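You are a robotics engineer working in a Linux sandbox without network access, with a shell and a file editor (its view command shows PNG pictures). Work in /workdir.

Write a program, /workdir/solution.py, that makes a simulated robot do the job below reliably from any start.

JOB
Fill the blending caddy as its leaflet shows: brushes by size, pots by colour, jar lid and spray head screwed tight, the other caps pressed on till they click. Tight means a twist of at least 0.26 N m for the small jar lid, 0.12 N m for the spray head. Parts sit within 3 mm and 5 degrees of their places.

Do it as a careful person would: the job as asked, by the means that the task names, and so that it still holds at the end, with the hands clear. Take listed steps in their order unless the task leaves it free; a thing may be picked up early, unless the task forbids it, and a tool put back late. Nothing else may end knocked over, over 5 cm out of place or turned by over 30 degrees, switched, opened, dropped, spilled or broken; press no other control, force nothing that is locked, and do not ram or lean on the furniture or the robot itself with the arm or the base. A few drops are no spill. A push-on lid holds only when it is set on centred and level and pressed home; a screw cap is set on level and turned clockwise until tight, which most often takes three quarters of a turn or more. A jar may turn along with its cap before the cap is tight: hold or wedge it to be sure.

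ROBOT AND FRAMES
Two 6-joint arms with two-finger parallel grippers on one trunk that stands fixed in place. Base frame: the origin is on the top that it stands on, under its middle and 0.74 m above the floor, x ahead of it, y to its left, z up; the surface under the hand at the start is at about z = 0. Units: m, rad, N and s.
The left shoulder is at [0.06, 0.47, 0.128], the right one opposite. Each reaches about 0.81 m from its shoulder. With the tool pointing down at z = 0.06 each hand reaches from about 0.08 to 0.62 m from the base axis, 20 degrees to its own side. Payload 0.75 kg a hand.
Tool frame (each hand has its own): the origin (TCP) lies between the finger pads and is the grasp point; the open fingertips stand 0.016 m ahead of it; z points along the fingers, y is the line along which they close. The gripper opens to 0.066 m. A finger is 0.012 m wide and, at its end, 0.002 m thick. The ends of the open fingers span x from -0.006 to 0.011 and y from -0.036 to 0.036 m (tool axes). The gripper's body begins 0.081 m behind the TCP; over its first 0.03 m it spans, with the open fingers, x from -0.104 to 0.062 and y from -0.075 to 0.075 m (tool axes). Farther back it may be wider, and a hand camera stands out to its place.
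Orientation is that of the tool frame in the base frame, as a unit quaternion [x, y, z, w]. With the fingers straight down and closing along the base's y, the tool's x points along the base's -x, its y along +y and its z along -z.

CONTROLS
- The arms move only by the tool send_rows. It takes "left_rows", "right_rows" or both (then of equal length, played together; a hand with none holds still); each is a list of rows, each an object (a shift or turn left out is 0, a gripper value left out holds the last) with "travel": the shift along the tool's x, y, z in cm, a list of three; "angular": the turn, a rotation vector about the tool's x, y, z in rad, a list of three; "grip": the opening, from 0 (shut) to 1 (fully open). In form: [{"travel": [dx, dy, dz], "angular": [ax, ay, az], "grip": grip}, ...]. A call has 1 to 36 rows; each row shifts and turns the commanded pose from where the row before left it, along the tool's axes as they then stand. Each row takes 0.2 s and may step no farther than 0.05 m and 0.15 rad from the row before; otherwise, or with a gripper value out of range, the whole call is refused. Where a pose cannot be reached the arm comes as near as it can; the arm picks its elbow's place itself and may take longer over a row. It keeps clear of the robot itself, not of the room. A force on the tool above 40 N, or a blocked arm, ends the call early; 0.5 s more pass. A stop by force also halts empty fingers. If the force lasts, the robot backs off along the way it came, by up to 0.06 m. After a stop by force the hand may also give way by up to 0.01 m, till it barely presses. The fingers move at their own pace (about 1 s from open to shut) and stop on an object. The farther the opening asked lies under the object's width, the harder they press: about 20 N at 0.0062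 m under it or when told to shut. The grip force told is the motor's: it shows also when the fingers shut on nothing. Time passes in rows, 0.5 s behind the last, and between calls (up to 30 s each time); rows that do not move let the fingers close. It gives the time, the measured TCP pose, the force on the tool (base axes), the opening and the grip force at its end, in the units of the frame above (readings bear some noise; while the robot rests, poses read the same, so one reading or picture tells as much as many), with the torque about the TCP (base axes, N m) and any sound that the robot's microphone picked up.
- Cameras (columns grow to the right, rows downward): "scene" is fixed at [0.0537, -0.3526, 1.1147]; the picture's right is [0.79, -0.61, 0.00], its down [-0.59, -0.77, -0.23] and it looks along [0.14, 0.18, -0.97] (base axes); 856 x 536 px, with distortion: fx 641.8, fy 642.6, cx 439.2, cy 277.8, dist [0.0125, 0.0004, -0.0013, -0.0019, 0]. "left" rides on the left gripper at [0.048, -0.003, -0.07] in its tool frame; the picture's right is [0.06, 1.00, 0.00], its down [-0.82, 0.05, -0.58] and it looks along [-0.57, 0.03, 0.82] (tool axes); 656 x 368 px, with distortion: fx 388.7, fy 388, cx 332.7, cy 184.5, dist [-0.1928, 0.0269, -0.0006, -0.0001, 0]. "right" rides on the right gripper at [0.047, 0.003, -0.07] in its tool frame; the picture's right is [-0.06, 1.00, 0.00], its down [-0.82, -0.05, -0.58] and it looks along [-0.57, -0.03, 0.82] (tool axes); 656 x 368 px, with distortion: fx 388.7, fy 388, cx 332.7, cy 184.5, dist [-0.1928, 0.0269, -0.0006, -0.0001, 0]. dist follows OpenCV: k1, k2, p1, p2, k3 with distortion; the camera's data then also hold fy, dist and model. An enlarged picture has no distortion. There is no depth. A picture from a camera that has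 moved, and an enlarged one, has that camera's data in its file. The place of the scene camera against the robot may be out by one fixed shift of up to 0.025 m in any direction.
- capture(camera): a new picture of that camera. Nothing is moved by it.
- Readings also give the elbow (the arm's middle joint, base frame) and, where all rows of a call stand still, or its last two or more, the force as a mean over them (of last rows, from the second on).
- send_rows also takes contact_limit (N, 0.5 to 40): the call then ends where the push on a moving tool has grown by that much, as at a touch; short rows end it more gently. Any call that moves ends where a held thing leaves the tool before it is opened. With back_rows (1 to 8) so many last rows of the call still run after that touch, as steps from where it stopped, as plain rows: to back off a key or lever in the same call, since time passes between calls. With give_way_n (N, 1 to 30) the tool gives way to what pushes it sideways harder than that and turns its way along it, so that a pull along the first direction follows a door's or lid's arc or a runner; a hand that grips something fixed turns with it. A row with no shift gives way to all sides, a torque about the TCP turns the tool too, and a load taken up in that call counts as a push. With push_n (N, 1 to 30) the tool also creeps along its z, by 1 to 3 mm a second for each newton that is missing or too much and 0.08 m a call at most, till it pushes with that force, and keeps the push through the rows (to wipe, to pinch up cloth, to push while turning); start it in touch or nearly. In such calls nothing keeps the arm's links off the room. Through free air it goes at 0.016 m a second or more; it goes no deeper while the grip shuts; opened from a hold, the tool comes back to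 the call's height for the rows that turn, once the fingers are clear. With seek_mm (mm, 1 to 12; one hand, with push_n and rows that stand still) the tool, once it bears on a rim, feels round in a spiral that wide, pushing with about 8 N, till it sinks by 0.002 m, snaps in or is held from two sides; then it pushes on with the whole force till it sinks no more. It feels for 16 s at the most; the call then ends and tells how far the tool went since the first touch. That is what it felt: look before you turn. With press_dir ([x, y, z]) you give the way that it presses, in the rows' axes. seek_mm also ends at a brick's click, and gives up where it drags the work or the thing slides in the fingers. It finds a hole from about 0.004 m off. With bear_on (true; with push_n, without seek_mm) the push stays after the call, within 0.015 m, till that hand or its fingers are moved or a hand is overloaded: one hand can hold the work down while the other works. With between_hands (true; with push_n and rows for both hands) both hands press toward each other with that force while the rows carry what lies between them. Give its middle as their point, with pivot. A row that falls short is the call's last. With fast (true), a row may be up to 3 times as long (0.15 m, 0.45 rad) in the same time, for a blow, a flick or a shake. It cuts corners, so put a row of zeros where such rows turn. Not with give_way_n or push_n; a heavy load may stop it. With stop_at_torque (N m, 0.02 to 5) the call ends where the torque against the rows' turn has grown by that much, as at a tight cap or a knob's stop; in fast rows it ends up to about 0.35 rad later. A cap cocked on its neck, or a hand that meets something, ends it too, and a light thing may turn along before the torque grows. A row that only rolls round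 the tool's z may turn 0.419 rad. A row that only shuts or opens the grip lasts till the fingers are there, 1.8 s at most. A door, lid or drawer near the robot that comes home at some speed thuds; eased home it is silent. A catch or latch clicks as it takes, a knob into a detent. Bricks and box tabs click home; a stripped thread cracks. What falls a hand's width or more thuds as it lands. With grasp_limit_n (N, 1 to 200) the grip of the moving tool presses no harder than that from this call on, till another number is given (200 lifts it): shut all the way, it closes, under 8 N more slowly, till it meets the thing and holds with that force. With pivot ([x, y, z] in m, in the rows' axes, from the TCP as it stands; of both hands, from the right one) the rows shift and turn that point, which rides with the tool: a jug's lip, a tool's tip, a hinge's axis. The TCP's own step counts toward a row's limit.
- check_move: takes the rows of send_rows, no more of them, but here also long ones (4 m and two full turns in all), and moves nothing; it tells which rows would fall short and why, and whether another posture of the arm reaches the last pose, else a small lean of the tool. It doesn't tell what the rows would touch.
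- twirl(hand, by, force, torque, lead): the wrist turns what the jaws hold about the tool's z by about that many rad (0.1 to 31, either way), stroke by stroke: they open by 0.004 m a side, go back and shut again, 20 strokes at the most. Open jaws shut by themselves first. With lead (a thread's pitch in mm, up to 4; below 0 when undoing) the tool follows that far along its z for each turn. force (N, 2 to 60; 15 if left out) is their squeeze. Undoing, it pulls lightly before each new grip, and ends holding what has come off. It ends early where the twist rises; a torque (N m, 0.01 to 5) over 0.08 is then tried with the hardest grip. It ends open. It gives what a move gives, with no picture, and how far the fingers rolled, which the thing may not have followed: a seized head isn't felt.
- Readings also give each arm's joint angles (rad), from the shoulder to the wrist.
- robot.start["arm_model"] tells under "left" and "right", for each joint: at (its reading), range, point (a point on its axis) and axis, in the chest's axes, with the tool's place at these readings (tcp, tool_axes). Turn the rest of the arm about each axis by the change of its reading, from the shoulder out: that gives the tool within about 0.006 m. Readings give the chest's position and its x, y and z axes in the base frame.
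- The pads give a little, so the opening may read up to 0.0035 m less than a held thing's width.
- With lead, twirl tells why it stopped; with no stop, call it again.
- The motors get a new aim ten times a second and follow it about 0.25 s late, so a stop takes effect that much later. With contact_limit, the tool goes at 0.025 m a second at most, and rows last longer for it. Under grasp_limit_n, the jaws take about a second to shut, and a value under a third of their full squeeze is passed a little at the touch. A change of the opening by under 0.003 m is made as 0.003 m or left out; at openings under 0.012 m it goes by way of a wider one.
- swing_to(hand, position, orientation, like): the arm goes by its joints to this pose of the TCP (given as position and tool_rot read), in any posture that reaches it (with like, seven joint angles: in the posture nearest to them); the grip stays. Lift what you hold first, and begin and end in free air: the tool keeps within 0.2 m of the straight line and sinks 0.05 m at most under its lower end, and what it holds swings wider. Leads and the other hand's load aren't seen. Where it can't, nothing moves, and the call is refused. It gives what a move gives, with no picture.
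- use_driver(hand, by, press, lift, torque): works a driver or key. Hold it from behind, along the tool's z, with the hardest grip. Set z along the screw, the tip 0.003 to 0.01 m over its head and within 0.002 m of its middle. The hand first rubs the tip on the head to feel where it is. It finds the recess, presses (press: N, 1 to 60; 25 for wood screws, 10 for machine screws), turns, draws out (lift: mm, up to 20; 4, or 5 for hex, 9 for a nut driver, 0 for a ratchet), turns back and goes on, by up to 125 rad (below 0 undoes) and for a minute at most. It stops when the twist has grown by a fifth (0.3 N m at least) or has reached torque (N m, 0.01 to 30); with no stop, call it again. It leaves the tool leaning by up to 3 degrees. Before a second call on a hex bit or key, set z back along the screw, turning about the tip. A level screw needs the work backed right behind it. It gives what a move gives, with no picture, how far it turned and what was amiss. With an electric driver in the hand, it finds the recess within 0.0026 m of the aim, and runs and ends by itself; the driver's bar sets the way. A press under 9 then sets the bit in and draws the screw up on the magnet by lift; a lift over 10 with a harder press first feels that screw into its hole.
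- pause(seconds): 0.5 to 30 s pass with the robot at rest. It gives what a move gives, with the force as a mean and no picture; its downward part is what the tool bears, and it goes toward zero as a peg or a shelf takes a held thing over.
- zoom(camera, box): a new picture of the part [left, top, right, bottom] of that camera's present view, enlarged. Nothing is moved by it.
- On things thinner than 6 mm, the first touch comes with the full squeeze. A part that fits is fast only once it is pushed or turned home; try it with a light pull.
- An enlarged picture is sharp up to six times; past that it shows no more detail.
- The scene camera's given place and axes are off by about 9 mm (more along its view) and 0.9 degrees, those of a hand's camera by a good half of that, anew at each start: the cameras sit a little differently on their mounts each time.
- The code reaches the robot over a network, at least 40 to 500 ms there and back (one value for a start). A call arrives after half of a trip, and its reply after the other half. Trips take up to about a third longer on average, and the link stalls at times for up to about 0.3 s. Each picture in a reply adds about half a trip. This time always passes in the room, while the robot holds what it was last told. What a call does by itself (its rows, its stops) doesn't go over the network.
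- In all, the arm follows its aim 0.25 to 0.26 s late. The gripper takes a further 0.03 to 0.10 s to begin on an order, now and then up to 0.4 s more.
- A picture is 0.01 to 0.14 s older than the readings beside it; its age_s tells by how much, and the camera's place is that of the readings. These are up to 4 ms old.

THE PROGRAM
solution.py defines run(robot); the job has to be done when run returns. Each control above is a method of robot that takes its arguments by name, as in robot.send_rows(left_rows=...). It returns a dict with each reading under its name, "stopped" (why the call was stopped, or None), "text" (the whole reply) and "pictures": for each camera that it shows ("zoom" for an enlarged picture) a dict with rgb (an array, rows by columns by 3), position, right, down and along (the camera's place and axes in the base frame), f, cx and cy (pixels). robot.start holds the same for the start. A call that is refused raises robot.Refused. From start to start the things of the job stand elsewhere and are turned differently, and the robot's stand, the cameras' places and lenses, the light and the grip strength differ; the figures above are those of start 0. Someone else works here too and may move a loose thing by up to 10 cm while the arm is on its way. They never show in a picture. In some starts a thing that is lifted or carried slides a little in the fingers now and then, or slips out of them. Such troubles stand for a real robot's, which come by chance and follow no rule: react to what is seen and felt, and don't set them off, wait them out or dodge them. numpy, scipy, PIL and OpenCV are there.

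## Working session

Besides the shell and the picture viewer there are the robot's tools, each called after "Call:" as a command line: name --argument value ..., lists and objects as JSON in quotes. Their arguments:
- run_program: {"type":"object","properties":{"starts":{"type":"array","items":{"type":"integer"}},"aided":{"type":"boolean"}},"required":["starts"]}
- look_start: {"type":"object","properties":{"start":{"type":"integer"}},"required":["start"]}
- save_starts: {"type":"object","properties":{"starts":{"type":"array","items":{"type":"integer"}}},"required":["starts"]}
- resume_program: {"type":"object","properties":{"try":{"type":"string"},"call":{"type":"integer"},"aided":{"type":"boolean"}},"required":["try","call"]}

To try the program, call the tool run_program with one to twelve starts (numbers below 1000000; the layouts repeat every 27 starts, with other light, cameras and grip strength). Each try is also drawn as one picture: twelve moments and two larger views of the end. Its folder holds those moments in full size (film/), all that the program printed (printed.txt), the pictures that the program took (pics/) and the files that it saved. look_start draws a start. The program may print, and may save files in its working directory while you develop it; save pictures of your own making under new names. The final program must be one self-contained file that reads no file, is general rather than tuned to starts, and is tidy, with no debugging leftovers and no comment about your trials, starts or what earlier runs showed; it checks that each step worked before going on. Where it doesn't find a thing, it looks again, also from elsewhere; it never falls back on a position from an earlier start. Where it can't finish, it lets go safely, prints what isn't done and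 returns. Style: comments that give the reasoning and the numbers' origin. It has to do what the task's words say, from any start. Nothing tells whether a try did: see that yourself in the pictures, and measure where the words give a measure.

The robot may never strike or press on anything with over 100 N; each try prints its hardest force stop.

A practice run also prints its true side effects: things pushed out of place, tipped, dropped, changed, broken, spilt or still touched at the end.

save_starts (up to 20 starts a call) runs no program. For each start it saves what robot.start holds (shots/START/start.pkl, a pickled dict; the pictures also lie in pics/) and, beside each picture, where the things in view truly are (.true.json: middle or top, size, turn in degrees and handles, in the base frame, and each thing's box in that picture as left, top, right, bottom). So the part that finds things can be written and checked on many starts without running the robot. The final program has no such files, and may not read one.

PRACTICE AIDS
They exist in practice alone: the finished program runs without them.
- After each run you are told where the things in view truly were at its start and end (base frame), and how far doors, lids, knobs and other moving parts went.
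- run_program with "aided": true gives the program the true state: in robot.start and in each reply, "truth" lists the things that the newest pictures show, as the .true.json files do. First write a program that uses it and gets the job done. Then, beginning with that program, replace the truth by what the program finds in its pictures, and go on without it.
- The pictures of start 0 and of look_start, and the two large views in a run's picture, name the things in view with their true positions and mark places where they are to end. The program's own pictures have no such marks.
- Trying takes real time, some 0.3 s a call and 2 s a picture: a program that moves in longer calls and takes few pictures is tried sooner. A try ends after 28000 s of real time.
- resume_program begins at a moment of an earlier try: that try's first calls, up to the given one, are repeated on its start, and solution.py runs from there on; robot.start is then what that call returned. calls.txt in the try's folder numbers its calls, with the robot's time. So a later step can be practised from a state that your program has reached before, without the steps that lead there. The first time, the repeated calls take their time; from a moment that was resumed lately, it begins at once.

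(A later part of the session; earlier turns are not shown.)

```bash
cd /workdir && cat src/30_view.py src/40_shapes.py
```

```text
# ------------------------------------------------------------------------------------------------
# Pictures, and fitting the edges of a known shape to them
# ------------------------------------------------------------------------------------------------

def stated_camera(picture):
    pose = shift(picture['position'])
    left, _, right = np.linalg.svd(np.array([picture['right'], picture['down'], picture['along']]).T)
    pose[:3, :3] = left @ right
    return pose


def finger_section(z, opening):
    """The x range and the inner and outer y of a finger, a wedge, at this z of the tool frame."""
    back = 0.016 - z
    return (-0.004 - 0.213 * back, 0.009 + 0.373 * back,
            opening / 2, opening / 2 + np.minimum(0.002 + 0.386 * back, 0.024))


class Lens:
    """What a camera shows from a pose."""

    def __init__(self, picture):
        self.size = np.array(picture['rgb'].shape[1::-1])
        self.focal = np.array([picture['f'], picture.get('fy', picture['f'])])
        self.centre = np.array([picture['cx'], picture['cy']])
        self.dist = picture.get('dist', [0] * 5)
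        self.pose = stated_camera(picture)

    @property
    def eye(self):
        return self.pose[:3, 3]

    def pixels(self, points):
        """Pixel and depth of points of the world. Far outside the picture the lens model is capped."""
        local = (points - self.eye) @ self.pose[:3, :3]
        depth = local[..., 2]
        x, y = (local[..., axis] / np.maximum(depth, 1e-4) for axis in (0, 1))
        k1, k2, p1, p2, _ = self.dist
        r2 = np.minimum(x * x + y * y, 2.2)
        gain = 1 + k1 * r2 + k2 * r2 * r2
        skew = 2 * np.clip(p1 * y + p2 * x, -0.01, 0.01)
        bent = np.stack([x * (gain + skew) + p2 * r2, y * (gain + skew) + p1 * r2], -1)
        return np.clip(self.centre + self.focal * bent, -2e4, 2e4), depth

    def on_level(self, pixels, height):
        """The points at a height that these pixels show."""
        matrix = np.array([[self.focal[0], 0, self.centre[0]], [0, self.focal[1], self.centre[1]], [0, 0, 1]])
        flat = cv2.undistortPointsIter(np.array(pixels, float).reshape(-1, 1, 2), matrix, np.array(self.dist, float),
                                       None, None, (cv2.TERM_CRITERIA_COUNT, 30, 0))[:, 0]
        rays = np.c_[flat, np.ones(len(flat))] @ self.pose[:3, :3].T
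        return self.eye + rays * ((height - self.eye[2]) / rays[:, 2:])


class View(Lens):
    """A picture of a hand camera, with the true place of the camera."""

    def __init__(self, picture, arm):
        super().__init__(picture)
        self.rgb = np.ascontiguousarray(picture['rgb'][..., :3])
        self.stated = self.pose
        self.arm, self.readings, self.opening = arm, arm.readings, arm.opening
        self.place()

    def place(self):
        """Work out the camera's true pose from the arm's present calibration."""
        arm = self.arm
        self.pose = (arm.tool_at(arm.true_angles(self.readings)) @ inverse(arm.stated_tool(self.readings))
                     @ self.stated @ arm.mount_error)
        self.tool = self.pose @ inverse(arm.mount)
        self.fingers = np.zeros(self.rgb.shape[:2], np.uint8)
        # Each finger in slices, its outer face narrower than its inner one, and the slide behind it.
        slices = [[[x, y, z + MM] for y, top in ((inner - 0.6 * MM + 0.06 * (0.016 - z), high), (outer, 0.0124 - 0.21 * z))
                   for x in (low - MM, top + MM)]
                  for z in np.linspace(0.016, -0.056, 7) for low, high, inner, outer in [finger_section(z, self.opening)]]
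        bodies = [np.vstack(pair) for pair in zip(slices, slices[1:])]
        bodies.append(grid([-0.02, 0.0285], self.opening / 2 + np.linspace(0.01, 0.06, 6), [-0.06, -0.045]))
        for side, body in itertools.product((-1, 1), bodies):
            self.paint(self.fingers, moved(self.tool, body * [1, side, 1]), 1)

    def paint(self, canvas, points, value):
        """Fill the outline of a convex body."""
        pixels, depth = self.pixels(points)
        if np.sum(depth > 0.005) > 2:
            cv2.fillConvexPoly(canvas, cv2.convexHull(np.rint(pixels[depth > 0.005]).astype(np.int32)), value)

    def lookup(self, image, pixels):
        index = np.clip(np.rint(pixels).astype(int), 0, self.size - 1)
        return image[index[..., 1], index[..., 0]]

    def shows(self, pixels):
        """Whether pixels lie in the picture and beside the fingers."""
        return np.all((pixels > 2) & (pixels < self.size - 3), -1) & (self.lookup(self.fingers, pixels) == 0)

    def nearest(self, bodies):
        """A rough depth picture of convex bodies, each given by points on it."""
        depth = np.full(self.rgb.shape[:2], 9, np.float32)
        ranges = [float(self.pixels(points.mean(0))[1]) for points in bodies]
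        for index in np.argsort(ranges)[::-1]:
            self.paint(depth, bodies[index], ranges[index])
        return cv2.erode(depth, np.ones((5, 5), np.uint8))

    def smooth(self, blur):
        """The picture with the bare table as a grey of 170, whatever the camera's gain and cast."""
        return cv2.GaussianBlur(self.rgb * (170 / self.arm.white).astype(np.float32), (0, 0), blur)


def sample(image, pixels):
    """Values of an image between its pixels."""
    flat = pixels.reshape(-1, 2).astype(np.float32)
    flat = np.vstack([flat, np.zeros((-len(flat) % 1024, 2), np.float32)]).reshape(-1, 1024, 2)
    values = cv2.remap(image, flat, None, cv2.INTER_LINEAR, borderMode=cv2.BORDER_REPLICATE)
    return values.reshape((-1,) + image.shape[2:])[:pixels.size // 2].reshape(pixels.shape[:-1] + image.shape[2:])


class Edges:
    """Points on the edges of a shape, with the edge's direction there.

    sense is 1 where the picture has to be darker on the left of the edge, and 0 where it may be
    either. group tells the edges apart.
    """

    def __init__(self, pieces):
        self.points = np.vstack([piece[0] for piece in pieces])
        self.along = np.vstack([np.broadcast_to(piece[1], np.shape(piece[0])) for piece in pieces])
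        self.sense = np.concatenate([np.full(len(piece[0]), piece[2]) for piece in pieces])
        self.group = np.concatenate([np.full(len(piece[0]), index) for index, piece in enumerate(pieces)])

    def only(self, keep):
        self.points, self.along = self.points[keep], self.along[keep]
        self.sense, self.group = self.sense[keep], self.group[keep]
        return self

    def seen_from(self, view, pose, depths=None):
        """Pixels, the direction across the edge in the picture, and which points are in sight."""
        pixels, depth = view.pixels(moved(pose, self.points))
        ahead = unit(view.pixels(moved(pose, self.points + 1e-4 * self.along))[0] - pixels)
        visible = view.shows(pixels) & (depth > 0.02)
        if depths is not None:
            visible &= view.lookup(depths, pixels) > depth
        return pixels, np.stack([-ahead[..., 1], ahead[..., 0]], -1), visible


def contrast(before, after, sense):
    """How much of an edge lies between two colours, whatever the brightness of the picture."""
    change = (after - before) / (0.5 * (after + before).mean(-1, keepdims=True) + 20)
    return np.where(sense > 0, change.mean(-1), np.sqrt(np.mean(change ** 2, -1)))


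def score_poses(view, edges, poses, blur, depths=None):
    """For each pose, how many of the edge points lie on an edge of the picture."""
    image = view.smooth(blur)
    scores = []
    for first in range(0, len(poses), 1000):
        pixels, across, visible = edges.seen_from(view, poses[first:first + 1000], depths)
        strength = contrast(sample(image, pixels - blur * across), sample(image, pixels + blur * across),
                            edges.sense)
        scores.append(np.sum(np.tanh(strength / 0.1) * visible, 1))
    return np.concatenate(scores)


class Fit:
    """The pose of a shape that puts its edges on those of some pictures.

    spread says how far the pose may be from the one expected: turns about and shifts along the
    axes of a frame, the shape's own if none is given. reaches (pixels) go from coarse to fine.
    """

    def __init__(self, views, shape, pose, spread, reaches=(6, 3, 2, 1.5), expected=None, blockers=(), frame=None):
        self.pose = pose
        expected = pose if expected is None else expected
        carry = np.eye(4) if frame is None else inverse(expected) @ frame
        ways = untwist(carry @ twist(np.diag(spread) * 1e-3) @ inverse(carry)) * 1e3
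        prior = np.linalg.inv(ways.T @ ways + 1e-12 * np.eye(6))
        sights = [(view, view.smooth(0.7), view.nearest(blockers) if len(blockers) else None) for view in views]
        for reach in reaches:
            found = [self.search(view, image, depths, shape, reach) for view, image, depths in sights]
            slope, offsets, strengths, self.groups = (np.concatenate(part) for part in zip(*found))
            drift = untwist(inverse(expected) @ self.pose)
            step = np.zeros(6)
            for width in np.geomspace(reach, max(reach / 4, 0.5), 6):
                misses = offsets - (slope @ step)[:, None]
                merit = np.tanh(strengths / 0.08) / (1 + (misses / width) ** 2) ** 2
                pick = np.arange(len(merit)), merit.argmax(1)
                weights = merit[pick] / 0.5 ** 2    # edges are found to about half a pixel
                self.information = slope.T @ (slope * weights[:, None])
                step = np.linalg.solve(self.information + prior, slope.T @ (weights * offsets[pick]) - prior @ drift)
            self.pose = self.pose @ twist(step)
        self.hits = np.any((abs(offsets - (slope @ step)[:, None]) < 0.9) & (strengths > 0), 1)
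        self.count = int(self.hits.sum())
        self.share = self.count / max(len(self.hits), 1)
        self.covariance = np.linalg.inv(self.information + prior)

    def search(self, view, image, depths, shape, reach):
        """Look across each edge for the three clearest changes of colour."""
        edges = shape.edges(spot(inverse(self.pose), view.eye))
        pixels, across, visible = edges.seen_from(view, self.pose, depths)
        points, pixels, across = edges.points[visible], pixels[visible], across[visible]
        if not len(points):
            return np.zeros((0, 6)), np.zeros((0, 3)), np.zeros((0, 3)), np.zeros(0, int)
        gradient = np.stack([np.sum((view.pixels(moved(self.pose, points + 1e-5 * axis))[0] - pixels) * across, 1)
                             for axis in np.eye(3)], 1) / 1e-5
        steps = np.arange(-reach - 1.5, reach + 1.6, 0.5)
        line = pixels[:, None] + steps[:, None] * across[:, None]
        aside = across[:, None, ::-1] * [1, -1]
        colours = sum(sample(image, line + side * aside) for side in (-1.2, 0, 1.2)) / 3
        strength = contrast(colours[:, :-2], colours[:, 2:], edges.sense[visible, None])
        before, peak, after = strength[:, :-2], strength[:, 1:-1], strength[:, 2:]
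        offsets = steps[2:-2] + 0.25 * (after - before) / np.maximum(2 * peak - before - after, 1e-6)
        floor = np.maximum(0.018, 0.2 * strength.max(1, keepdims=True))
        peak = np.where((peak >= before) & (peak > after) & (peak > floor), peak, 0)
        best = np.argsort(-peak, 1)[:, :3]
        strengths = np.take_along_axis(peak, best, 1)
        return (np.c_[np.cross(points, gradient), gradient], np.take_along_axis(offsets, best, 1) * (strengths > 0),
                strengths, edges.group[visible])


class Plan:
    """A level piece of the world, to redraw pictures on as if seen from straight above."""

    def __init__(self, low, high, step):
        self.low, self.step = np.array(low, float), step
        xs, ys = (np.arange(a, b, step) for a, b in zip(low, high))
        self.shape = len(xs), len(ys)
        self.cells = grid(xs, ys).reshape(self.shape + (2,))

    def redraw(self, view, height):
        """The picture on the plane at this height, and where it shows that plane."""
        pixels, depth = view.pixels(np.dstack([self.cells, np.full(self.shape, height)]))
        image = cv2.remap(view.smooth(0.5), pixels.astype(np.float32), None, cv2.INTER_LINEAR)
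        return image, view.shows(pixels) & (depth > 0.02)


# ------------------------------------------------------------------------------------------------
# The caddy and its parts. Sizes were measured in close pictures and are given in millimetres.
# ------------------------------------------------------------------------------------------------

def ring_edge(centre, radius, sense=0, spacing=4 * MM):
    around = circle(max(14, int(2 * np.pi * radius / spacing)))
    return np.asarray(centre) + radius * around, np.cross(Z, around), sense


def straight_edge(start, end, spacing=4 * MM):
    start, end = np.asarray(start, float), np.asarray(end, float)
    count = max(2, int(length(end - start) / spacing))
    return start + (np.arange(count)[:, None] + 0.5) / count * (end - start), unit(end - start), 0


def frame_edges(half_x, half_y, z, spacing):
    corners = np.array([[-1, -1, 1], [1, -1, 1], [1, 1, 1], [-1, 1, 1]]) * [half_x, half_y, z]
    return [straight_edge(a, b, spacing) for a, b in zip(corners, np.roll(corners, 1, 0))]


class Solid:
    """A box, or a cylinder along its z, by the pose of its middle and its half sizes."""

    def __init__(self, pose, half, cylinder=False):
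        self.pose, self.half, self.cylinder = pose, np.array(half, float), cylinder
        base = circle(12) if cylinder else grid([-1, 1], [-1, 1], [0])
        self.corners = moved(pose, np.vstack([base + Z, base - Z]) * self.half)
        self.low, self.high = self.corners.min(0), self.corners.max(0)

    def distance(self, points):
        local = abs((points - self.pose[:3, 3]) @ self.pose[:3, :3])
        if self.cylinder:
            local = np.stack([length(local[..., :2]), local[..., 2]], -1)
        beyond = local - self.half[-local.shape[-1]:]
        return length(np.maximum(beyond, 0)) + np.minimum(beyond.max(-1), 0)

    def at(self, pose):
        return Solid(pose @ self.pose, self.half, self.cylinder)

    def balls(self):
        """Balls (x, y, z, radius) at most 16 mm apart that stand for it when it is carried."""
        xs, ys, zs = (np.linspace(-half, half, int(half / 0.008) + 2) for half in self.half)
        points = np.vstack([circle(10) * self.half + z * Z for z in zs]) if self.cylinder else grid(xs, ys, zs)
        return np.c_[moved(self.pose, points), np.full(len(points), 0.5 * MM)]


def box(pose, low, high):
    low, high = np.array(low, float), np.array(high, float)
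    return Solid(pose @ shift((low + high) / 2), (high - low) / 2)


def rod(start, end, radius):
    start, end = np.array(start, float), np.array(end, float)
    return Solid(shift((start + end) / 2) @ swing(Z, end - start + 1e-9), [radius, radius, length(end - start) / 2], True)


PAD = np.array([2.5, 0, 11]) * MM    # where the fingers bear on a part, in the tool frame


def holds(heights, leans, rolls=(0,)):
    """Tool poses that pinch a part on its z axis at a height, leaning away from that axis (deg).

    With a negative lean the camera is on the upper side of the hand.
    """
    height, lean, roll = grid(heights, leans, rolls).T
    return turn(2, roll * DEG) @ shift(height[:, None] * MM * Z) @ turn(1, np.pi - lean * DEG) @ shift(-PAD)


def rim_holds(leans):
    """The same for flat parts: the lowest corner of the fingertips stays 2.5 mm above their foot."""
    return np.vstack([holds([2.5 + 5 * np.cos(lean * DEG) + 6.5 * abs(np.sin(lean * DEG))], [lean]) for lean in leans])


class Turned:
    """A round part along its z.

    outline lists radius and height from the bottom up, and for a flattened part its half thickness
    along y. rings are the circles that show on it. It is held where it is width wide.
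    """

    spins = np.arange(24) * 15 * DEG    # turns about its z that change nothing

    def __init__(self, outline, rings, width, grips, spacing=2):
        self.outline = np.array([(*row, row[0])[:3] for row in outline]) * MM
        self.rings, self.spacing = np.array(rings) * MM, spacing * MM
        self.width, self.holds = width * MM, grips
        self.radius, self.bottom, self.top = self.outline[:, 0].max(), self.outline[0, 1], self.outline[-1, 1]
        self.bulk = [Solid(shift((a[1] + b[1]) / 2 * Z), [radius, thickness, (b[1] - a[1]) / 2], thickness == radius)
                     for a, b in zip(self.outline, self.outline[1:]) if b[1] > a[1]
                     for radius, _, thickness in [np.maximum(a, b)]]

    def section(self, z):
        """Half width and half thickness at a height."""
        return np.stack([np.interp(z, self.outline[:, 1], self.outline[:, axis]) for axis in (0, 2)], -1)

    def hides(self, points, eye):
        """Whether the body lies between points and the eye."""
        rays = points[:, None] + np.geomspace(MM, 0.08, 24)[:, None] * unit(eye - points)[:, None]
        inside = length(rays[..., :2] / (self.section(rays[..., 2]) - 0.15 * MM)) < 1
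        return np.any(inside & (rays[..., 2] > self.bottom) & (rays[..., 2] < self.top), 1)

    def pieces(self, eye):
        pieces = []
        for radius, z in self.rings:
            points, along, sense = ring_edge(z * Z, radius, 0, self.spacing)
            flatten = [1, self.section(z)[1] / self.section(z)[0], 1]
            pieces.append((points * flatten, unit(along * flatten), sense))
        for (r0, z0, t0), (r1, z1, t1) in zip(self.outline, self.outline[1:]):
            # A cone's outline runs where its surface is edge-on to the eye.
            seen = eye[:2] * [1, (r0 + r1) / (t0 + t1)]
            cosine = (r0 + (r1 - r0) / (z1 - z0 + 1e-9) * (eye[2] - z0)) / length(seen)
            if z1 - z0 > 2 * MM and abs(cosine) < 0.97:
                for angle in heading(seen) + np.array([-1, 1]) * np.arccos(cosine):
                    out = np.array([np.cos(angle), np.sin(angle), 1])
                    pieces.append(straight_edge(out * [r0, t0, z0], out * [r1, t1, z1], self.spacing))
        return pieces

    def edges(self, eye):
        edges = Edges(self.pieces(eye))
        return edges.only(~self.hides(edges.points, eye))


class Brush(Turned):
    """From the tip of the handle up to the bristles, with its flat along x."""

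    spins = np.array([0, np.pi])

    def __init__(self, handle, neck, head, long):
        outline = [(2, 0), (3, 3), (handle, 57), (handle, 110), (neck, 152, min(neck, 0.85 * handle)),
                   (0.96 * head, 173, 3.5), (0.96 * head, 188, 3), (head, long, 1.5)]
        # Held on the round part of the handle, between the two rails of its rack.
        grips = holds([112], [-75, -65, -55, 55, 65, 75], [60, 70, 80, 90, 100, 110, 120])
        super().__init__(outline, [(2, 0), (neck, 152), (0.96 * head, 188), (head, long)], 2 * handle, grips, 3)


class Caddy:
    """The caddy's frame lies under its middle: x along the rows, y from the pots to the brushes."""

    TOP, FLOOR = 24 * MM, 10 * MM
    HALF = np.array([145, 97, 12]) * MM
    # x, y and radius of each part's hole, as the leaflet assigns them
    HOLES = {name: np.array(hole) * MM for name, hole in {
        'white pot': (-99, -65, 20), 'teal pot': (-33, -65, 20),
        'blue pot': (33, -65, 20), 'purple pot': (99, -65, 20),
        'bottle': (-90, 3, 19), 'jar': (0, 3, 25), 'cup': (90, 3, 25),
        'white brush': (-95, 75, 5.7), 'green brush': (-57, 75, 5.7), 'blue brush': (-15, 75, 5.7),
        'red brush': (34, 75, 5.7), 'black brush': (90, 75, 5.7)}.items()}
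    POSTS = np.array([[-128, 75, 0], [128, 75, 0]]) * MM
    SHOULDER, PIN_TOP = 73.5 * MM, 89 * MM

    def __init__(self):
        # A dark hole looks 0.33 mm smaller in radius than it is.
        pieces = [ring_edge([x, y, self.TOP], radius - 0.33 * MM, 1, 3 * MM) for x, y, radius in self.HOLES.values()]
        self.outline = Edges(pieces + frame_edges(*self.HALF[:2], self.TOP, 10 * MM))
        self.bulk = [Solid(shift(self.HALF * Z), self.HALF)] + [
            rod(post + low * Z, post + high * Z, radius) for post in self.POSTS
            for low, high, radius in ((self.TOP, self.SHOULDER, 8 * MM), (self.SHOULDER, self.PIN_TOP, 4 * MM))]

    def edges(self, eye):
        return self.outline


class Bridge:
    """Its frame lies under its middle, and on the caddy it is turned like the caddy's."""

    HALF = np.array([142, 17, 5]) * MM
    HOLES = np.array([(-128, 4.8), (-95, 6.2), (-57, 7.2), (-15, 8.2), (34, 9.2), (90, 10.2), (128, 4.8)]) * MM
    spins, width, bottom, top = np.zeros(1), 34 * MM, 0, 10 * MM

    def __init__(self):
        self.outline = Edges([ring_edge([x, 0, self.top], radius, 0, 2 * MM) for x, radius in self.HOLES]
                             + frame_edges(self.HALF[0], 16.8 * MM, self.top, 4 * MM))
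        self.bulk = [Solid(shift(self.HALF * Z), self.HALF)]
        grips = rim_holds([0, -15, 15, -30, 30])
        self.holds = np.vstack([grips, turn(2, np.pi) @ grips])

    def edges(self, eye):
        return self.outline


UPRIGHT = [0, -10, 10, -20, 20, -30, 30, -40, 40]
ANY_WAY = UPRIGHT + [-50, 50, -60, 60, -70, 70, -80, 80]
CADDY, BRIDGE = Caddy(), Bridge()
POT = Turned([(19, 0), (19, 43.8)], [(19, 0), (19, 11.6), (19, 32.4), (19, 43.8), (17.65, 43.8)],
             38, holds([31], UPRIGHT))
POT_LID = Turned([(21.45, 0), (21.45, 11.3)], [(21.45, 0), (21.4, 11.3)], 43, rim_holds(UPRIGHT[:7]))
JAR_LID = Turned([(23.6, 0), (23.6, 12.8)], [(23.6, 0), (23.6, 12.8)], 47.2, rim_holds(UPRIGHT[:7]))
CUP = Turned([(23, 0), (28, 66)], [(23, 0), (28, 66), (26.3, 66)], 55, holds([52], UPRIGHT))
JAR = Turned([(24, 0), (24, 43.5), (19.9, 49.5), (19.9, 61.6)], [(24, 0), (24, 18.3), (24, 40.3), (19.9, 61.6)],
             48, holds([35], UPRIGHT))
BOTTLE = Turned([(18, 0), (18, 48), (10.15, 58), (10.15, 72)], [(18, 0), (10.15, 72)], 36, holds([39], UPRIGHT))
# The spray head's frame lies at the lower rim of its collar, with the dip tube below it.
SPRAY_HEAD = Turned([(1.85, -48), (1.85, 0), (13.7, 0), (13.7, 19.7), (8.6, 19.7), (8.6, 31), (7.5, 31), (7.5, 47.8)],
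                    [(1.85, -48), (13.7, 0), (13.7, 19.7), (8.6, 31), (7, 47.8)], 27.4, holds([11], ANY_WAY), 1.5)
# On the table it lies on the edges of its collar and its top, which tilts it by 13 degrees.
SPRAY_HEAD_LYING = shift(17.8 * MM * Z) @ turn(1, 103 * DEG)
OVERCAP = Turned([(11, 0), (11, 31.6)], [(11, 0), (11, 31.6)], 22, holds([19], ANY_WAY), 1.5)
# Radius of the handle, half widths at the ferrule and at the bristles, and length.
BRUSHES = {'black': Brush(8.7, 13.1, 25.8, 225), 'red': Brush(7.8, 10, 20, 219.5), 'blue': Brush(6.8, 6.6, 12.8, 213.5),
           'green': Brush(5.9, 4.9, 9.7, 211.5), 'white': Brush(5.1, 4.3, 6.4, 209)}


class Part:
    """A part and its seat in the caddy's frame. gates are the heights over the seat at which it
    has to pass into a hole or over a rim."""

    def __init__(self, name, shape, place, height, gates):
        self.name, self.shape = name, shape
        self.seat = shift([place[0], place[1], height])
        self.gates = np.array(gates) * MM
        self.pose = None        # while it isn't known where it is
        self.seated = False

    def solids(self):
        return [] if self.pose is None else [solid.at(self.pose) for solid in self.shape.bulk]


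def leaflet_parts():
    """All parts, in the order of the leaflet's steps."""
    holes, floor = CADDY.HOLES, CADDY.FLOOR
    colours = ['purple', 'blue', 'teal', 'white']
    parts = [Part('bridge', BRIDGE, CADDY.POSTS.mean(0), CADDY.SHOULDER, [15.5])]
    parts += [Part(colour + ' brush', shape, holes[colour + ' brush'], floor, [73.5, 14])
              for colour, shape in BRUSHES.items()]
    parts += [Part(name, shape, holes[name], floor, [14]) for name, shape in (('cup', CUP), ('jar', JAR), ('bottle', BOTTLE))]
    parts += [Part('jar lid', JAR_LID, holes['jar'], 61 * MM, [11]),
              Part('spray head', SPRAY_HEAD, holes['bottle'], 68 * MM, [62, 14]),
              Part('overcap', OVERCAP, holes['bottle'], 88 * MM, [28, 11])]
    parts += [Part(colour + ' pot', POT, holes[colour + ' pot'], floor, [14]) for colour in colours]
    parts += [Part(colour + ' lid', POT_LID, holes[colour + ' pot'], 44 * MM, [10]) for colour in colours]
    return {part.name: part for part in parts}
```

```bash
cd /workdir && cat src/50_space.py src/60_find.py src/70_cell.py
```

```text
# ------------------------------------------------------------------------------------------------
# Keeping clear of things
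# ------------------------------------------------------------------------------------------------

def box_balls(low, high, pad):
    """Balls (x, y, z, radius) that stand for a box: large ones inside, small ones along its edges."""
    low, high = np.array(low), np.array(high)
    radius = (high - low).min() / 2
    inner = grid(*(np.linspace(a + radius, b - radius, int((b - a) / radius / 1.7 + 0.1)) for a, b in zip(low, high)))
    outer = grid(*(np.linspace(a, b, int((b - a) / 0.02) + 2) for a, b in zip(low, high)))
    outer = outer[np.sum((outer == low) | (outer == high), 1) >= 2]
    return np.vstack([np.c_[inner, np.full(len(inner), radius + pad)], np.c_[outer, np.full(len(outer), pad)]])


# The gripper in its tool frame, measured in pictures: slide rail, camera, motor, second camera.
GRIPPER_BODY = np.vstack([
    box_balls([-0.025, -0.075, -0.1], [0.042, 0.075, -0.073], 3 * MM),
    box_balls([0.03, -0.011, -0.092], [0.063, 0.011, -0.068], 3 * MM),
    box_balls([-0.03, -0.03, -0.135], [0.03, 0.03, -0.1], 3 * MM),
    box_balls([-0.11, -0.024, -0.14], [-0.025, 0.024, -0.093], 4 * MM)])
WRIST_BALLS = np.array([[0, 0, z, 0.042] for z in (-0.15, -0.175, -0.2)])
FOREARM_BALLS = np.array([[0, 0, z, 0.042] for z in np.linspace(0, 0.27, 10)])
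UPPER_ARM_BALLS = np.array([[0, 0, z, 0.05] for z in np.linspace(0.18, 0.3, 4)] + [[0.06, 0, 0.3, 0.055]])
FAR = 0.03    # more room than this is no better


def finger_balls(opening):
    balls = []
    for z in (0.016, 0.009, 0.001, -0.008, -0.018, -0.029, -0.041, -0.053, -0.065):
        low, high, inner, outer = finger_section(z, opening)
        pad = 0.3 * MM + 0.03 * (0.016 - z)
        balls += [[x, side * y, z, pad] for side in (-1, 1) for y in (inner, outer)
                  for x in np.linspace(low, high, 2 if z > -0.005 else 4)]
    return np.array(balls)


def arm_solids(arm):
    """An arm as an obstacle for the other one."""
    frames = arm.base @ link_frames(arm.angles)
    shoulder, elbow, wrist, tool = frames[1, :3, 3], frames[2, :3, 3], frames[4, :3, 3], frames[6]
    reach = arm.opening / 2
    return [rod(shoulder, elbow, 0.07), rod(elbow, wrist, 0.045), rod(wrist, spot(tool, -0.1 * Z), 0.045),
            box(tool, [-0.025, -0.075, -0.1], [0.063, 0.075, -0.068]),
            box(tool, [-0.11, -0.024, -0.14], [0, 0.024, -0.093])] + [
        box(tool, [low, -reach - width, z - 0.021], [high, reach + width, z])
        for z in (0.016, -0.005, -0.026, -0.047)
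        for low, high, _, width in [finger_section(z - 0.021, 0)]]


class Space:
    """The room that an arm has, with its fingers at some opening and perhaps a part in them.

    cargo are balls in the tool frame. upright is the direction in the tool frame that has to keep
    pointing up, for things that could spill.
    """

    def __init__(self, arm, solids, opening, cargo=np.zeros((0, 4)), upright=None):
        self.arm, self.solids, self.upright = arm, solids, upright
        self.hand = np.vstack([GRIPPER_BODY, cargo, finger_balls(opening), WRIST_BALLS])
        self.bulky = len(GRIPPER_BODY) + len(cargo)
        self.radii = np.r_[self.hand[:, 3], FOREARM_BALLS[:, 3], UPPER_ARM_BALLS[:, 3]]

    def room(self, angles, floor=True):
        """The least distance to any obstacle for each set of angles; negative if it collides or is NaN.

        Without floor, the table only counts where it is hit: low grasps have to come close to it.
        """
        flat = np.reshape(angles, (-1, 6))
        room = np.full(len(flat), -1.0)
        usable = np.flatnonzero(self.arm.in_range(flat))
        for first in range(0, len(usable), 500):
            room[usable[first:first + 500]] = self.measure(flat[usable[first:first + 500]], floor)
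        return room.reshape(np.shape(angles)[:-1])

    def measure(self, angles, floor):
        frames = self.arm.base @ link_frames(angles)
        balls = np.concatenate([moved(frames[:, 6], self.hand[:, :3]), moved(frames[:, 3], FOREARM_BALLS[:, :3]),
                                moved(frames[:, 1], UPPER_ARM_BALLS[:, :3])], 1)
        gaps = balls[..., 2] - self.radii
        if not floor:
            gaps = np.where(gaps > 0, FAR, gaps)
        # The hand and its cargo against the arm's own forearm, a rod 0.03 m in radius.
        own = moved(inverse(frames[:, 3]) @ frames[:, 6], self.hand[:self.bulky, :3])
        own[..., 2] -= np.clip(own[..., 2], 0, FOREARM - 0.03)
        own = (length(own) - 0.03 - self.radii[:self.bulky]).min(1)
        low, high = (balls - self.radii[:, None]).min(1) - FAR, (balls + self.radii[:, None]).max(1) + FAR
        for solid in self.solids:
            near = np.flatnonzero(np.all((high > solid.low) & (low < solid.high), 1))
            if len(near):
                reach = self.radii[:, None] + FAR
                which, ball = np.nonzero(np.all((balls[near] + reach > solid.low) & (balls[near] - reach < solid.high), 2))
                which = near[which]
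                gaps[which, ball] = np.minimum(gaps[which, ball], solid.distance(balls[which, ball]) - self.radii[ball])
        return np.minimum(gaps.min(1), np.where(own > 0, FAR, own))

    def levelled(self, path):
        """The nearest postures with the cargo upright."""
        if self.upright is None:
            return path
        tools = self.arm.tool_at(path)
        return self.arm.angles_for(about(tools[..., :3, 3], swing(tools[..., :3, :3] @ self.upright, Z)) @ tools)

    def route(self, start, goal, margin=0.012):
        """Legs of a way through free air. Near its two ends it needs no more room than they have."""
        ends = np.array([start, goal])
        end_places, end_room = self.arm.tool_at(ends)[:, :3, 3], self.room(ends)

        def leg(a, b):
            path = np.linspace(a, b, int(span(a, b) / 0.008) + 2)
            path[1:-1] = self.levelled(path[1:-1]) if len(path) > 2 else path[1:-1]
            if not abs(np.diff(path, axis=0)).max() < 0.25:
                return None
            away = length(self.arm.tool_at(path)[:, None, :3, 3] - end_places)
            needed = np.minimum(margin, (end_room - 1.5 * MM + 0.1 * away).min(1))
            clear = np.all(self.room(path[::5]) >= needed[::5]) and np.all(self.room(path) >= needed)
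            return path if clear else None

        def straightened(stops):
            legs, at = [], 0
            while at < len(stops) - 1:
                for to in range(len(stops) - 1, at, -1):
                    path = leg(stops[at], stops[to])
                    if path is not None:
                        break
                else:
                    return None
                legs.append(path)
                at = to
            return legs

        # Straight, or over the top: both ends raised to one height.
        for height in np.arange(end_places[:, 2].min(), 0.46, 0.04):
            lift = shift(np.maximum(height - end_places[:, 2:], 0) * Z)
            raised = self.arm.angles_for(lift @ self.arm.tool_at(ends))
            legs = straightened([start, *raised[self.room(raised) > margin], goal])
            if legs:
                return legs
        # Else two trees of random stops grow toward each other.
        rng = np.random.default_rng(0)
        trees = [[[start]], [[goal]]]
        for attempt in range(1500):
            mine, other = trees[attempt % 2], trees[1 - attempt % 2]
            stop = start + (goal - start) * rng.uniform(-0.1, 1.1, 6) + rng.normal(size=6) * rng.uniform(0.1, 0.9)
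            branch = min(mine, key=lambda stops: span(stops[-1], stop))
            stop = self.levelled(branch[-1] + (stop - branch[-1]) * min(1, 0.3 / span(branch[-1], stop)))
            if self.room(stop) < 0 or leg(branch[-1], stop) is None:
                continue
            mine.append(branch + [stop])
            meet = min(other, key=lambda stops: span(stops[-1], stop))
            if leg(stop, meet[-1]) is not None:
                stops = mine[-1] + meet[::-1]
                legs = straightened(stops[::-1] if attempt % 2 else stops)
                if legs:
                    return legs
        raise Trouble(f'no free way for the {self.arm.name} arm')


# ------------------------------------------------------------------------------------------------
# Finding things in the survey pictures
# ------------------------------------------------------------------------------------------------

TABLE = (-0.12, -0.82), (0.72, 0.42)    # the part of the table that the hands can reach


def table_colour(views):
    """The commonest of the brighter colours in some pictures: that of the bare table."""
    colours = np.vstack([view.rgb[::4, ::4][view.fingers[::4, ::4] == 0] for view in views]) + 1.0
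    colours = colours[colours.sum(1) > np.median(colours.sum(1))]
    logs = np.log(colours)
    centre = np.median(logs, 0)
    for _ in range(6):
        off = logs - centre
        centre = logs[(abs(off.mean(1)) < 0.25) & (off.std(1) < 0.04)].mean(0)
    return np.exp(centre)


def edge_directions(image, seen, blur=0.8):
    """Edge direction as cosine and sine of twice its angle, scaled to 1 for any clear edge."""
    logs = cv2.GaussianBlur(np.log(image + 20), (0, 0), blur)
    gx, gy = (cv2.Sobel(logs, cv2.CV_32F, dx, 1 - dx) / 8 for dx in (0, 1))
    seen = cv2.erode(seen.astype(np.float32), np.ones((7, 7), np.uint8))
    xx, yy, xy = (gx * gx).mean(2), (gy * gy).mean(2), (gx * gy).mean(2)
    scale = seen / (xx + yy + 0.012 ** 2)
    return (xx - yy) * scale, 2 * xy * scale, seen


def ring_scores(directions, radius, width):
    """At each cell, the share of a circle round it that lies on an edge, and the share in sight."""
    offsets = np.arange(-int(radius + 2 * width + 1), int(radius + 2 * width + 1) + 1)
    x, y = np.meshgrid(offsets, offsets, indexing='ij')
    ring = np.exp(-0.5 * ((np.hypot(x, y) - radius) / width) ** 2)
    ring, angle = ring / ring.sum(), 2 * np.arctan2(y, x)
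    cosine, sine, seen = (cv2.filter2D(layer, -1, ring * factor, borderType=cv2.BORDER_CONSTANT)
                          for layer, factor in zip(directions, (np.cos(angle), np.sin(angle), 1)))
    return cosine + sine, seen


def search_caddy(view):
    """The pose on the table at which the caddy's twelve holes match a picture best, and the match."""
    plan = Plan(*TABLE, 2 * MM)
    directions = edge_directions(*plan.redraw(view, CADDY.TOP))
    holes = np.array(list(CADDY.HOLES.values()))
    rings = {radius: np.pad(ring_scores(directions, radius / plan.step, 1.2)[0], 80) for radius in set(holes[:, 2])}
    best = 0, np.eye(4)
    for yaw in np.arange(0, 360, 2) * DEG:
        cells = np.rint(moved(turn(2, yaw), holes) / plan.step).astype(int) + 80
        score = sum(rings[radius][i:i + plan.shape[0], j:j + plan.shape[1]]
                    for (i, j, _), radius in zip(cells, holes[:, 2]))
        cell = np.unravel_index(score.argmax(), plan.shape)
        if score[cell] > best[0]:
            best = score[cell], shift([*plan.cells[cell], 0]) @ turn(2, yaw)
    return best


def sight_caddy(view, pose, slack):
    """The caddy's pose as one picture shows it, if the camera's aim is off by up to slack (rad)."""
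    steps = np.arange(-slack, slack + 1e-6, 0.012)
    tries = view.pose @ twist(grid(steps, steps, [-slack / 3, 0, slack / 3], [0], [0], [0])) @ inverse(view.pose) @ pose
    pose = tries[score_poses(view, CADDY.outline, tries, 3).argmax()]
    fit = Fit([view], CADDY, pose, np.r_[[0.1] * 3, [0.03] * 3], (10, 7, 5, 3, 2, 1.5))
    return fit if fit.count > 90 and fit.share > 0.6 else None


class Sighting:
    """The caddy's pose in the frame of a camera, with weights that say how sure each direction is."""

    def __init__(self, view, fit):
        self.arm, self.readings = view.arm, view.readings
        self.mount = inverse(view.arm.stated_tool(view.readings)) @ view.stated
        self.caddy = inverse(view.pose) @ fit.pose
        carry = untwist(self.caddy @ twist(np.eye(6) * 1e-6) @ inverse(self.caddy)).T / 1e-6
        # The arm repeats a posture to about 0.5 mrad and 0.15 mm.
        covariance = carry @ fit.covariance @ carry.T + np.diag(np.r_[[5e-4] * 3, [1.5e-4] * 3] ** 2)
        self.weights = np.linalg.cholesky(np.linalg.inv(covariance)).T


def adjust(arms, sightings, caddy):
    """Calibrate the arms so that all sightings show the caddy at one place, flat on the table."""
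    count = len(Arm.SPREAD)
    stacks = [[np.array([getattr(one, name) for one in sightings if one.arm is arm])
               for name in ('readings', 'mount', 'caddy', 'weights')] for arm in arms]

    def misses(values):
        pose = caddy @ twist(np.r_[0, 0, values[:3], 0])
        found = []
        for arm, errors, (readings, mounts, seen, weights) in zip(arms, values[3:].reshape(-1, count), stacks):
            arm.calibrate(errors)
            found.append(errors / Arm.SPREAD)
            if len(readings):
                cameras = arm.tool_at(arm.true_angles(readings)) @ mounts @ arm.mount_error
                found.append((weights @ untwist(inverse(cameras) @ pose @ inverse(seen))[..., None]).ravel())
        return np.concatenate(found)

    values = np.concatenate([np.zeros(3)] + [arm.errors for arm in arms])
    for loss in ('linear', 'soft_l1'):
        values = least_squares(misses, values, x_scale=0.01, loss=loss, f_scale=2, max_nfev=15).x
    return caddy @ twist(np.r_[0, 0, values[:3], 0]), misses(values)


# ------------------------------------------------------------------------------------------------
# The workplace: both arms, what is known about the table, and ways to look at it
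# ------------------------------------------------------------------------------------------------

DOWN = turn(1, np.pi)    # fingers down, closing along y, the camera on the side of the shoulder


class Workplace:
    def __init__(self, robot):
        self.robot = robot
        self.left, self.right = self.arms = Arm(robot, 'left'), Arm(robot, 'right')
        self.caddy = None
        self.wall = -0.615      # y of the wall on the right, at its nearest until it has been seen
        self.leaflet = None
        self.parts = leaflet_parts()
        self.clutter = None     # whatever else stands on the table
        self.views = []         # the survey pictures
        self.sightings = []

    def other(self, arm):
        return self.left if arm is self.right else self.right

    def furniture(self):
        """The fixed things in the arms' way. The towel rail belongs to the wall; the rest to the robot."""
        world = np.eye(4)
        solids = [box(world, [-1, -1.5, -1], [1.5, self.wall, 1]), box(world, [0.7, -1.5, -1], [1.5, 1.5, 1]),
                  rod([0.005, self.wall + 0.064, 0.366], [-0.5, self.wall + 0.064, 0.366], 0.008),
                  rod([0, 0, 0], [0, 0, 0.06], 0.05), rod([0, 0, 0.03], [-0.15, 0, 0.55], 0.025),
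                  rod([-0.11, 0, 0.56], [-0.11, 0, 0.78], 0.09), box(world, [0.53, 0.36, 0], [0.7, 0.9, 0.26])]
        for arm in self.arms:
            solids += [box(arm.shoulder, [-0.2, -0.11, -0.128], [0.11, 0.11, -0.06]),
                       Solid(arm.shoulder, [0.07, 0.07, 0.05], True)]
        if self.leaflet is None:
            solids.append(box(shift([0.46, 0, 0]) @ turn(1, 38 * DEG), [0, -0.8, 0], [0.2, -0.05, 0.32]))
        return solids

    def things(self, *without):
        """The caddy and the parts that stand or lie somewhere."""
        solids = [solid.at(self.caddy) for solid in CADDY.bulk] if CADDY not in without else []
        return solids + [solid for part in self.parts.values() if part not in without for solid in part.solids()]

    def obstacles(self, arm, *without):
        solids = self.furniture() + arm_solids(self.other(arm))
        if self.clutter is None:
            # Until the parts are found, the whole table counts as covered up to the tallest of them.
            return solids + [box(np.eye(4), [-0.1, -0.8, 0], [0.7, 0.8, 0.115])]
        return solids + self.clutter + self.things(*without)

    def space(self, arm, opening=None, without=(), part=None, grasp=None):
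        """The room for an arm with what it holds, or with a part that it is going to hold."""
        part, grasp = (arm.held, arm.grasp) if part is None else (part, grasp)
        solids = self.obstacles(arm, part, *without)
        if part is None:
            return Space(arm, solids, arm.opening if opening is None else opening)
        cargo = np.vstack([solid.at(grasp).balls() for solid in part.shape.bulk])
        stands = part.shape in (POT, JAR, BOTTLE, CUP, BRIDGE) and abs(arm.tool[2, :3] @ grasp[:3, 2] if part.pose is None else part.pose[2, 2]) > 0.9
        return Space(arm, solids, part.shape.width, cargo, grasp[:3, 2] if stands else None)

    def go(self, arm, angles, opening=None):
        """Take an arm through free air to a posture."""
        widest = max(arm.opening, opening or 0)
        arm.follow(*self.space(arm, widest).route(arm.angles, angles), opening=opening)

    def parking(self, arm):
        """Out of the other arm's way, in front of its own shoulder."""
        return arm.angles_for(shift([0.34, 0.48 if arm is self.left else -0.46, 0.34]) @ DOWN)

    def park(self, arm):
        if span(arm.angles, self.parking(arm)) > 0.05:
            self.go(arm, self.parking(arm))

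    def picture(self, arm):
        return View(self.robot.capture(camera=arm.name)['pictures'][arm.name], arm)

    def close_up(self, arm, points):
        """An enlarged picture round these points."""
        arm.lens.pose = arm.tool @ arm.mount
        pixels, size = arm.lens.pixels(points)[0], arm.lens.size
        half = size / 2 * np.clip((np.ptp(pixels, axis=0) / size).max() * 1.1, 1 / 6, 1)
        middle = np.clip((pixels.min(0) + pixels.max(0)) / 2, half, size - half)
        frame = np.rint(np.r_[middle - half, middle + half]).astype(int).tolist()
        return View(self.robot.zoom(camera=arm.name, box=frame)['pictures']['zoom'], arm)

    def viewpoints(self, arm, target, distances, tilts):
        """Free postures that aim the arm's camera at a point, and how far from plumb it looks in each."""
        distance, tilt, side, roll = grid(distances, np.array(tilts) * DEG, np.arange(12) * 30 * DEG,
                                          np.arange(12) * 30 * DEG).T
        cameras = (shift(target) @ turn(2, side) @ turn(1, np.pi - tilt) @ turn(2, roll + side)
                   @ shift(-distance[:, None] * Z))
        angles = arm.angles_for(cameras @ inverse(arm.mount))
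        free = self.space(arm, FULL_OPENING).room(angles) > 0.015
        return angles[free], tilt[free]

    def survey(self):
        """Pictures of the whole table from above. Open fingers hide the least of it."""
        rows = {self.left: [(0.04, 0.25), (0.27, 0.27), (0.5, 0.25), (0.52, 0.05), (0.29, 0.07), (0.1, 0.06)],
                self.right: [(0.3, -0.62), (0.3, -0.44), (0.5, -0.32), (0.5, -0.12), (0.3, -0.08),
                             (0.28, -0.26), (0.08, -0.14)]}
        for arm, targets in rows.items():
            self.park(self.other(arm))
            for target in targets:
                angles, tilts = self.viewpoints(arm, [*target, 0], [0.3, 0.36], [0, 12, 24, 36, 48])
                if len(angles):
                    self.go(arm, angles[np.argmin(0.5 * tilts + span(angles, arm.angles))], FULL_OPENING)
                    self.views.append(self.picture(arm))
            arm.white = table_colour([view for view in self.views if view.arm is arm])

    def calibrate(self):
        """Look at the caddy from many postures of each arm, and work out how the readings are off."""
        guesses = sorted(((*search_caddy(view), view) for view in self.views), key=lambda guess: -guess[0])
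        for _, self.caddy, view in guesses:
            fit = sight_caddy(view, self.caddy, 0.036)
            if fit is not None:
                self.note(view, fit)
                break
        else:
            raise Trouble('the caddy is not in sight')
        for arm, count in ((self.right, 12), (self.left, 8)):
            self.park(self.other(arm))
            pool, _ = self.viewpoints(arm, self.caddy[:3, 3], [0.22, 0.29], [5, 20, 35, 48])
            # Postures as unlike each other as can be, visited nearest first.
            chosen = [pool[np.argmin(span(pool, arm.angles))]]
            while len(chosen) < count:
                apart = length((pool[:, None] - np.array(chosen)) * [2, 1.5, 1.5, 1, 1.5, 0.5]).min(1)
                chosen.append(pool[apart.argmax()])
            while chosen:
                self.go(arm, chosen.pop(np.argmin(span(np.array(chosen), arm.angles))))
                view = self.picture(arm)
                known = sum(one.arm is arm for one in self.sightings)
                fit = sight_caddy(view, self.caddy, 0.144 if known < 3 else 0.048)
                if fit is not None:
                    self.note(view, fit)
        for view in self.views:
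            view.place()

    def note(self, view, fit):
        self.sightings.append(Sighting(view, fit))
        self.caddy, self.misses = adjust(self.arms, self.sightings, self.caddy)
```

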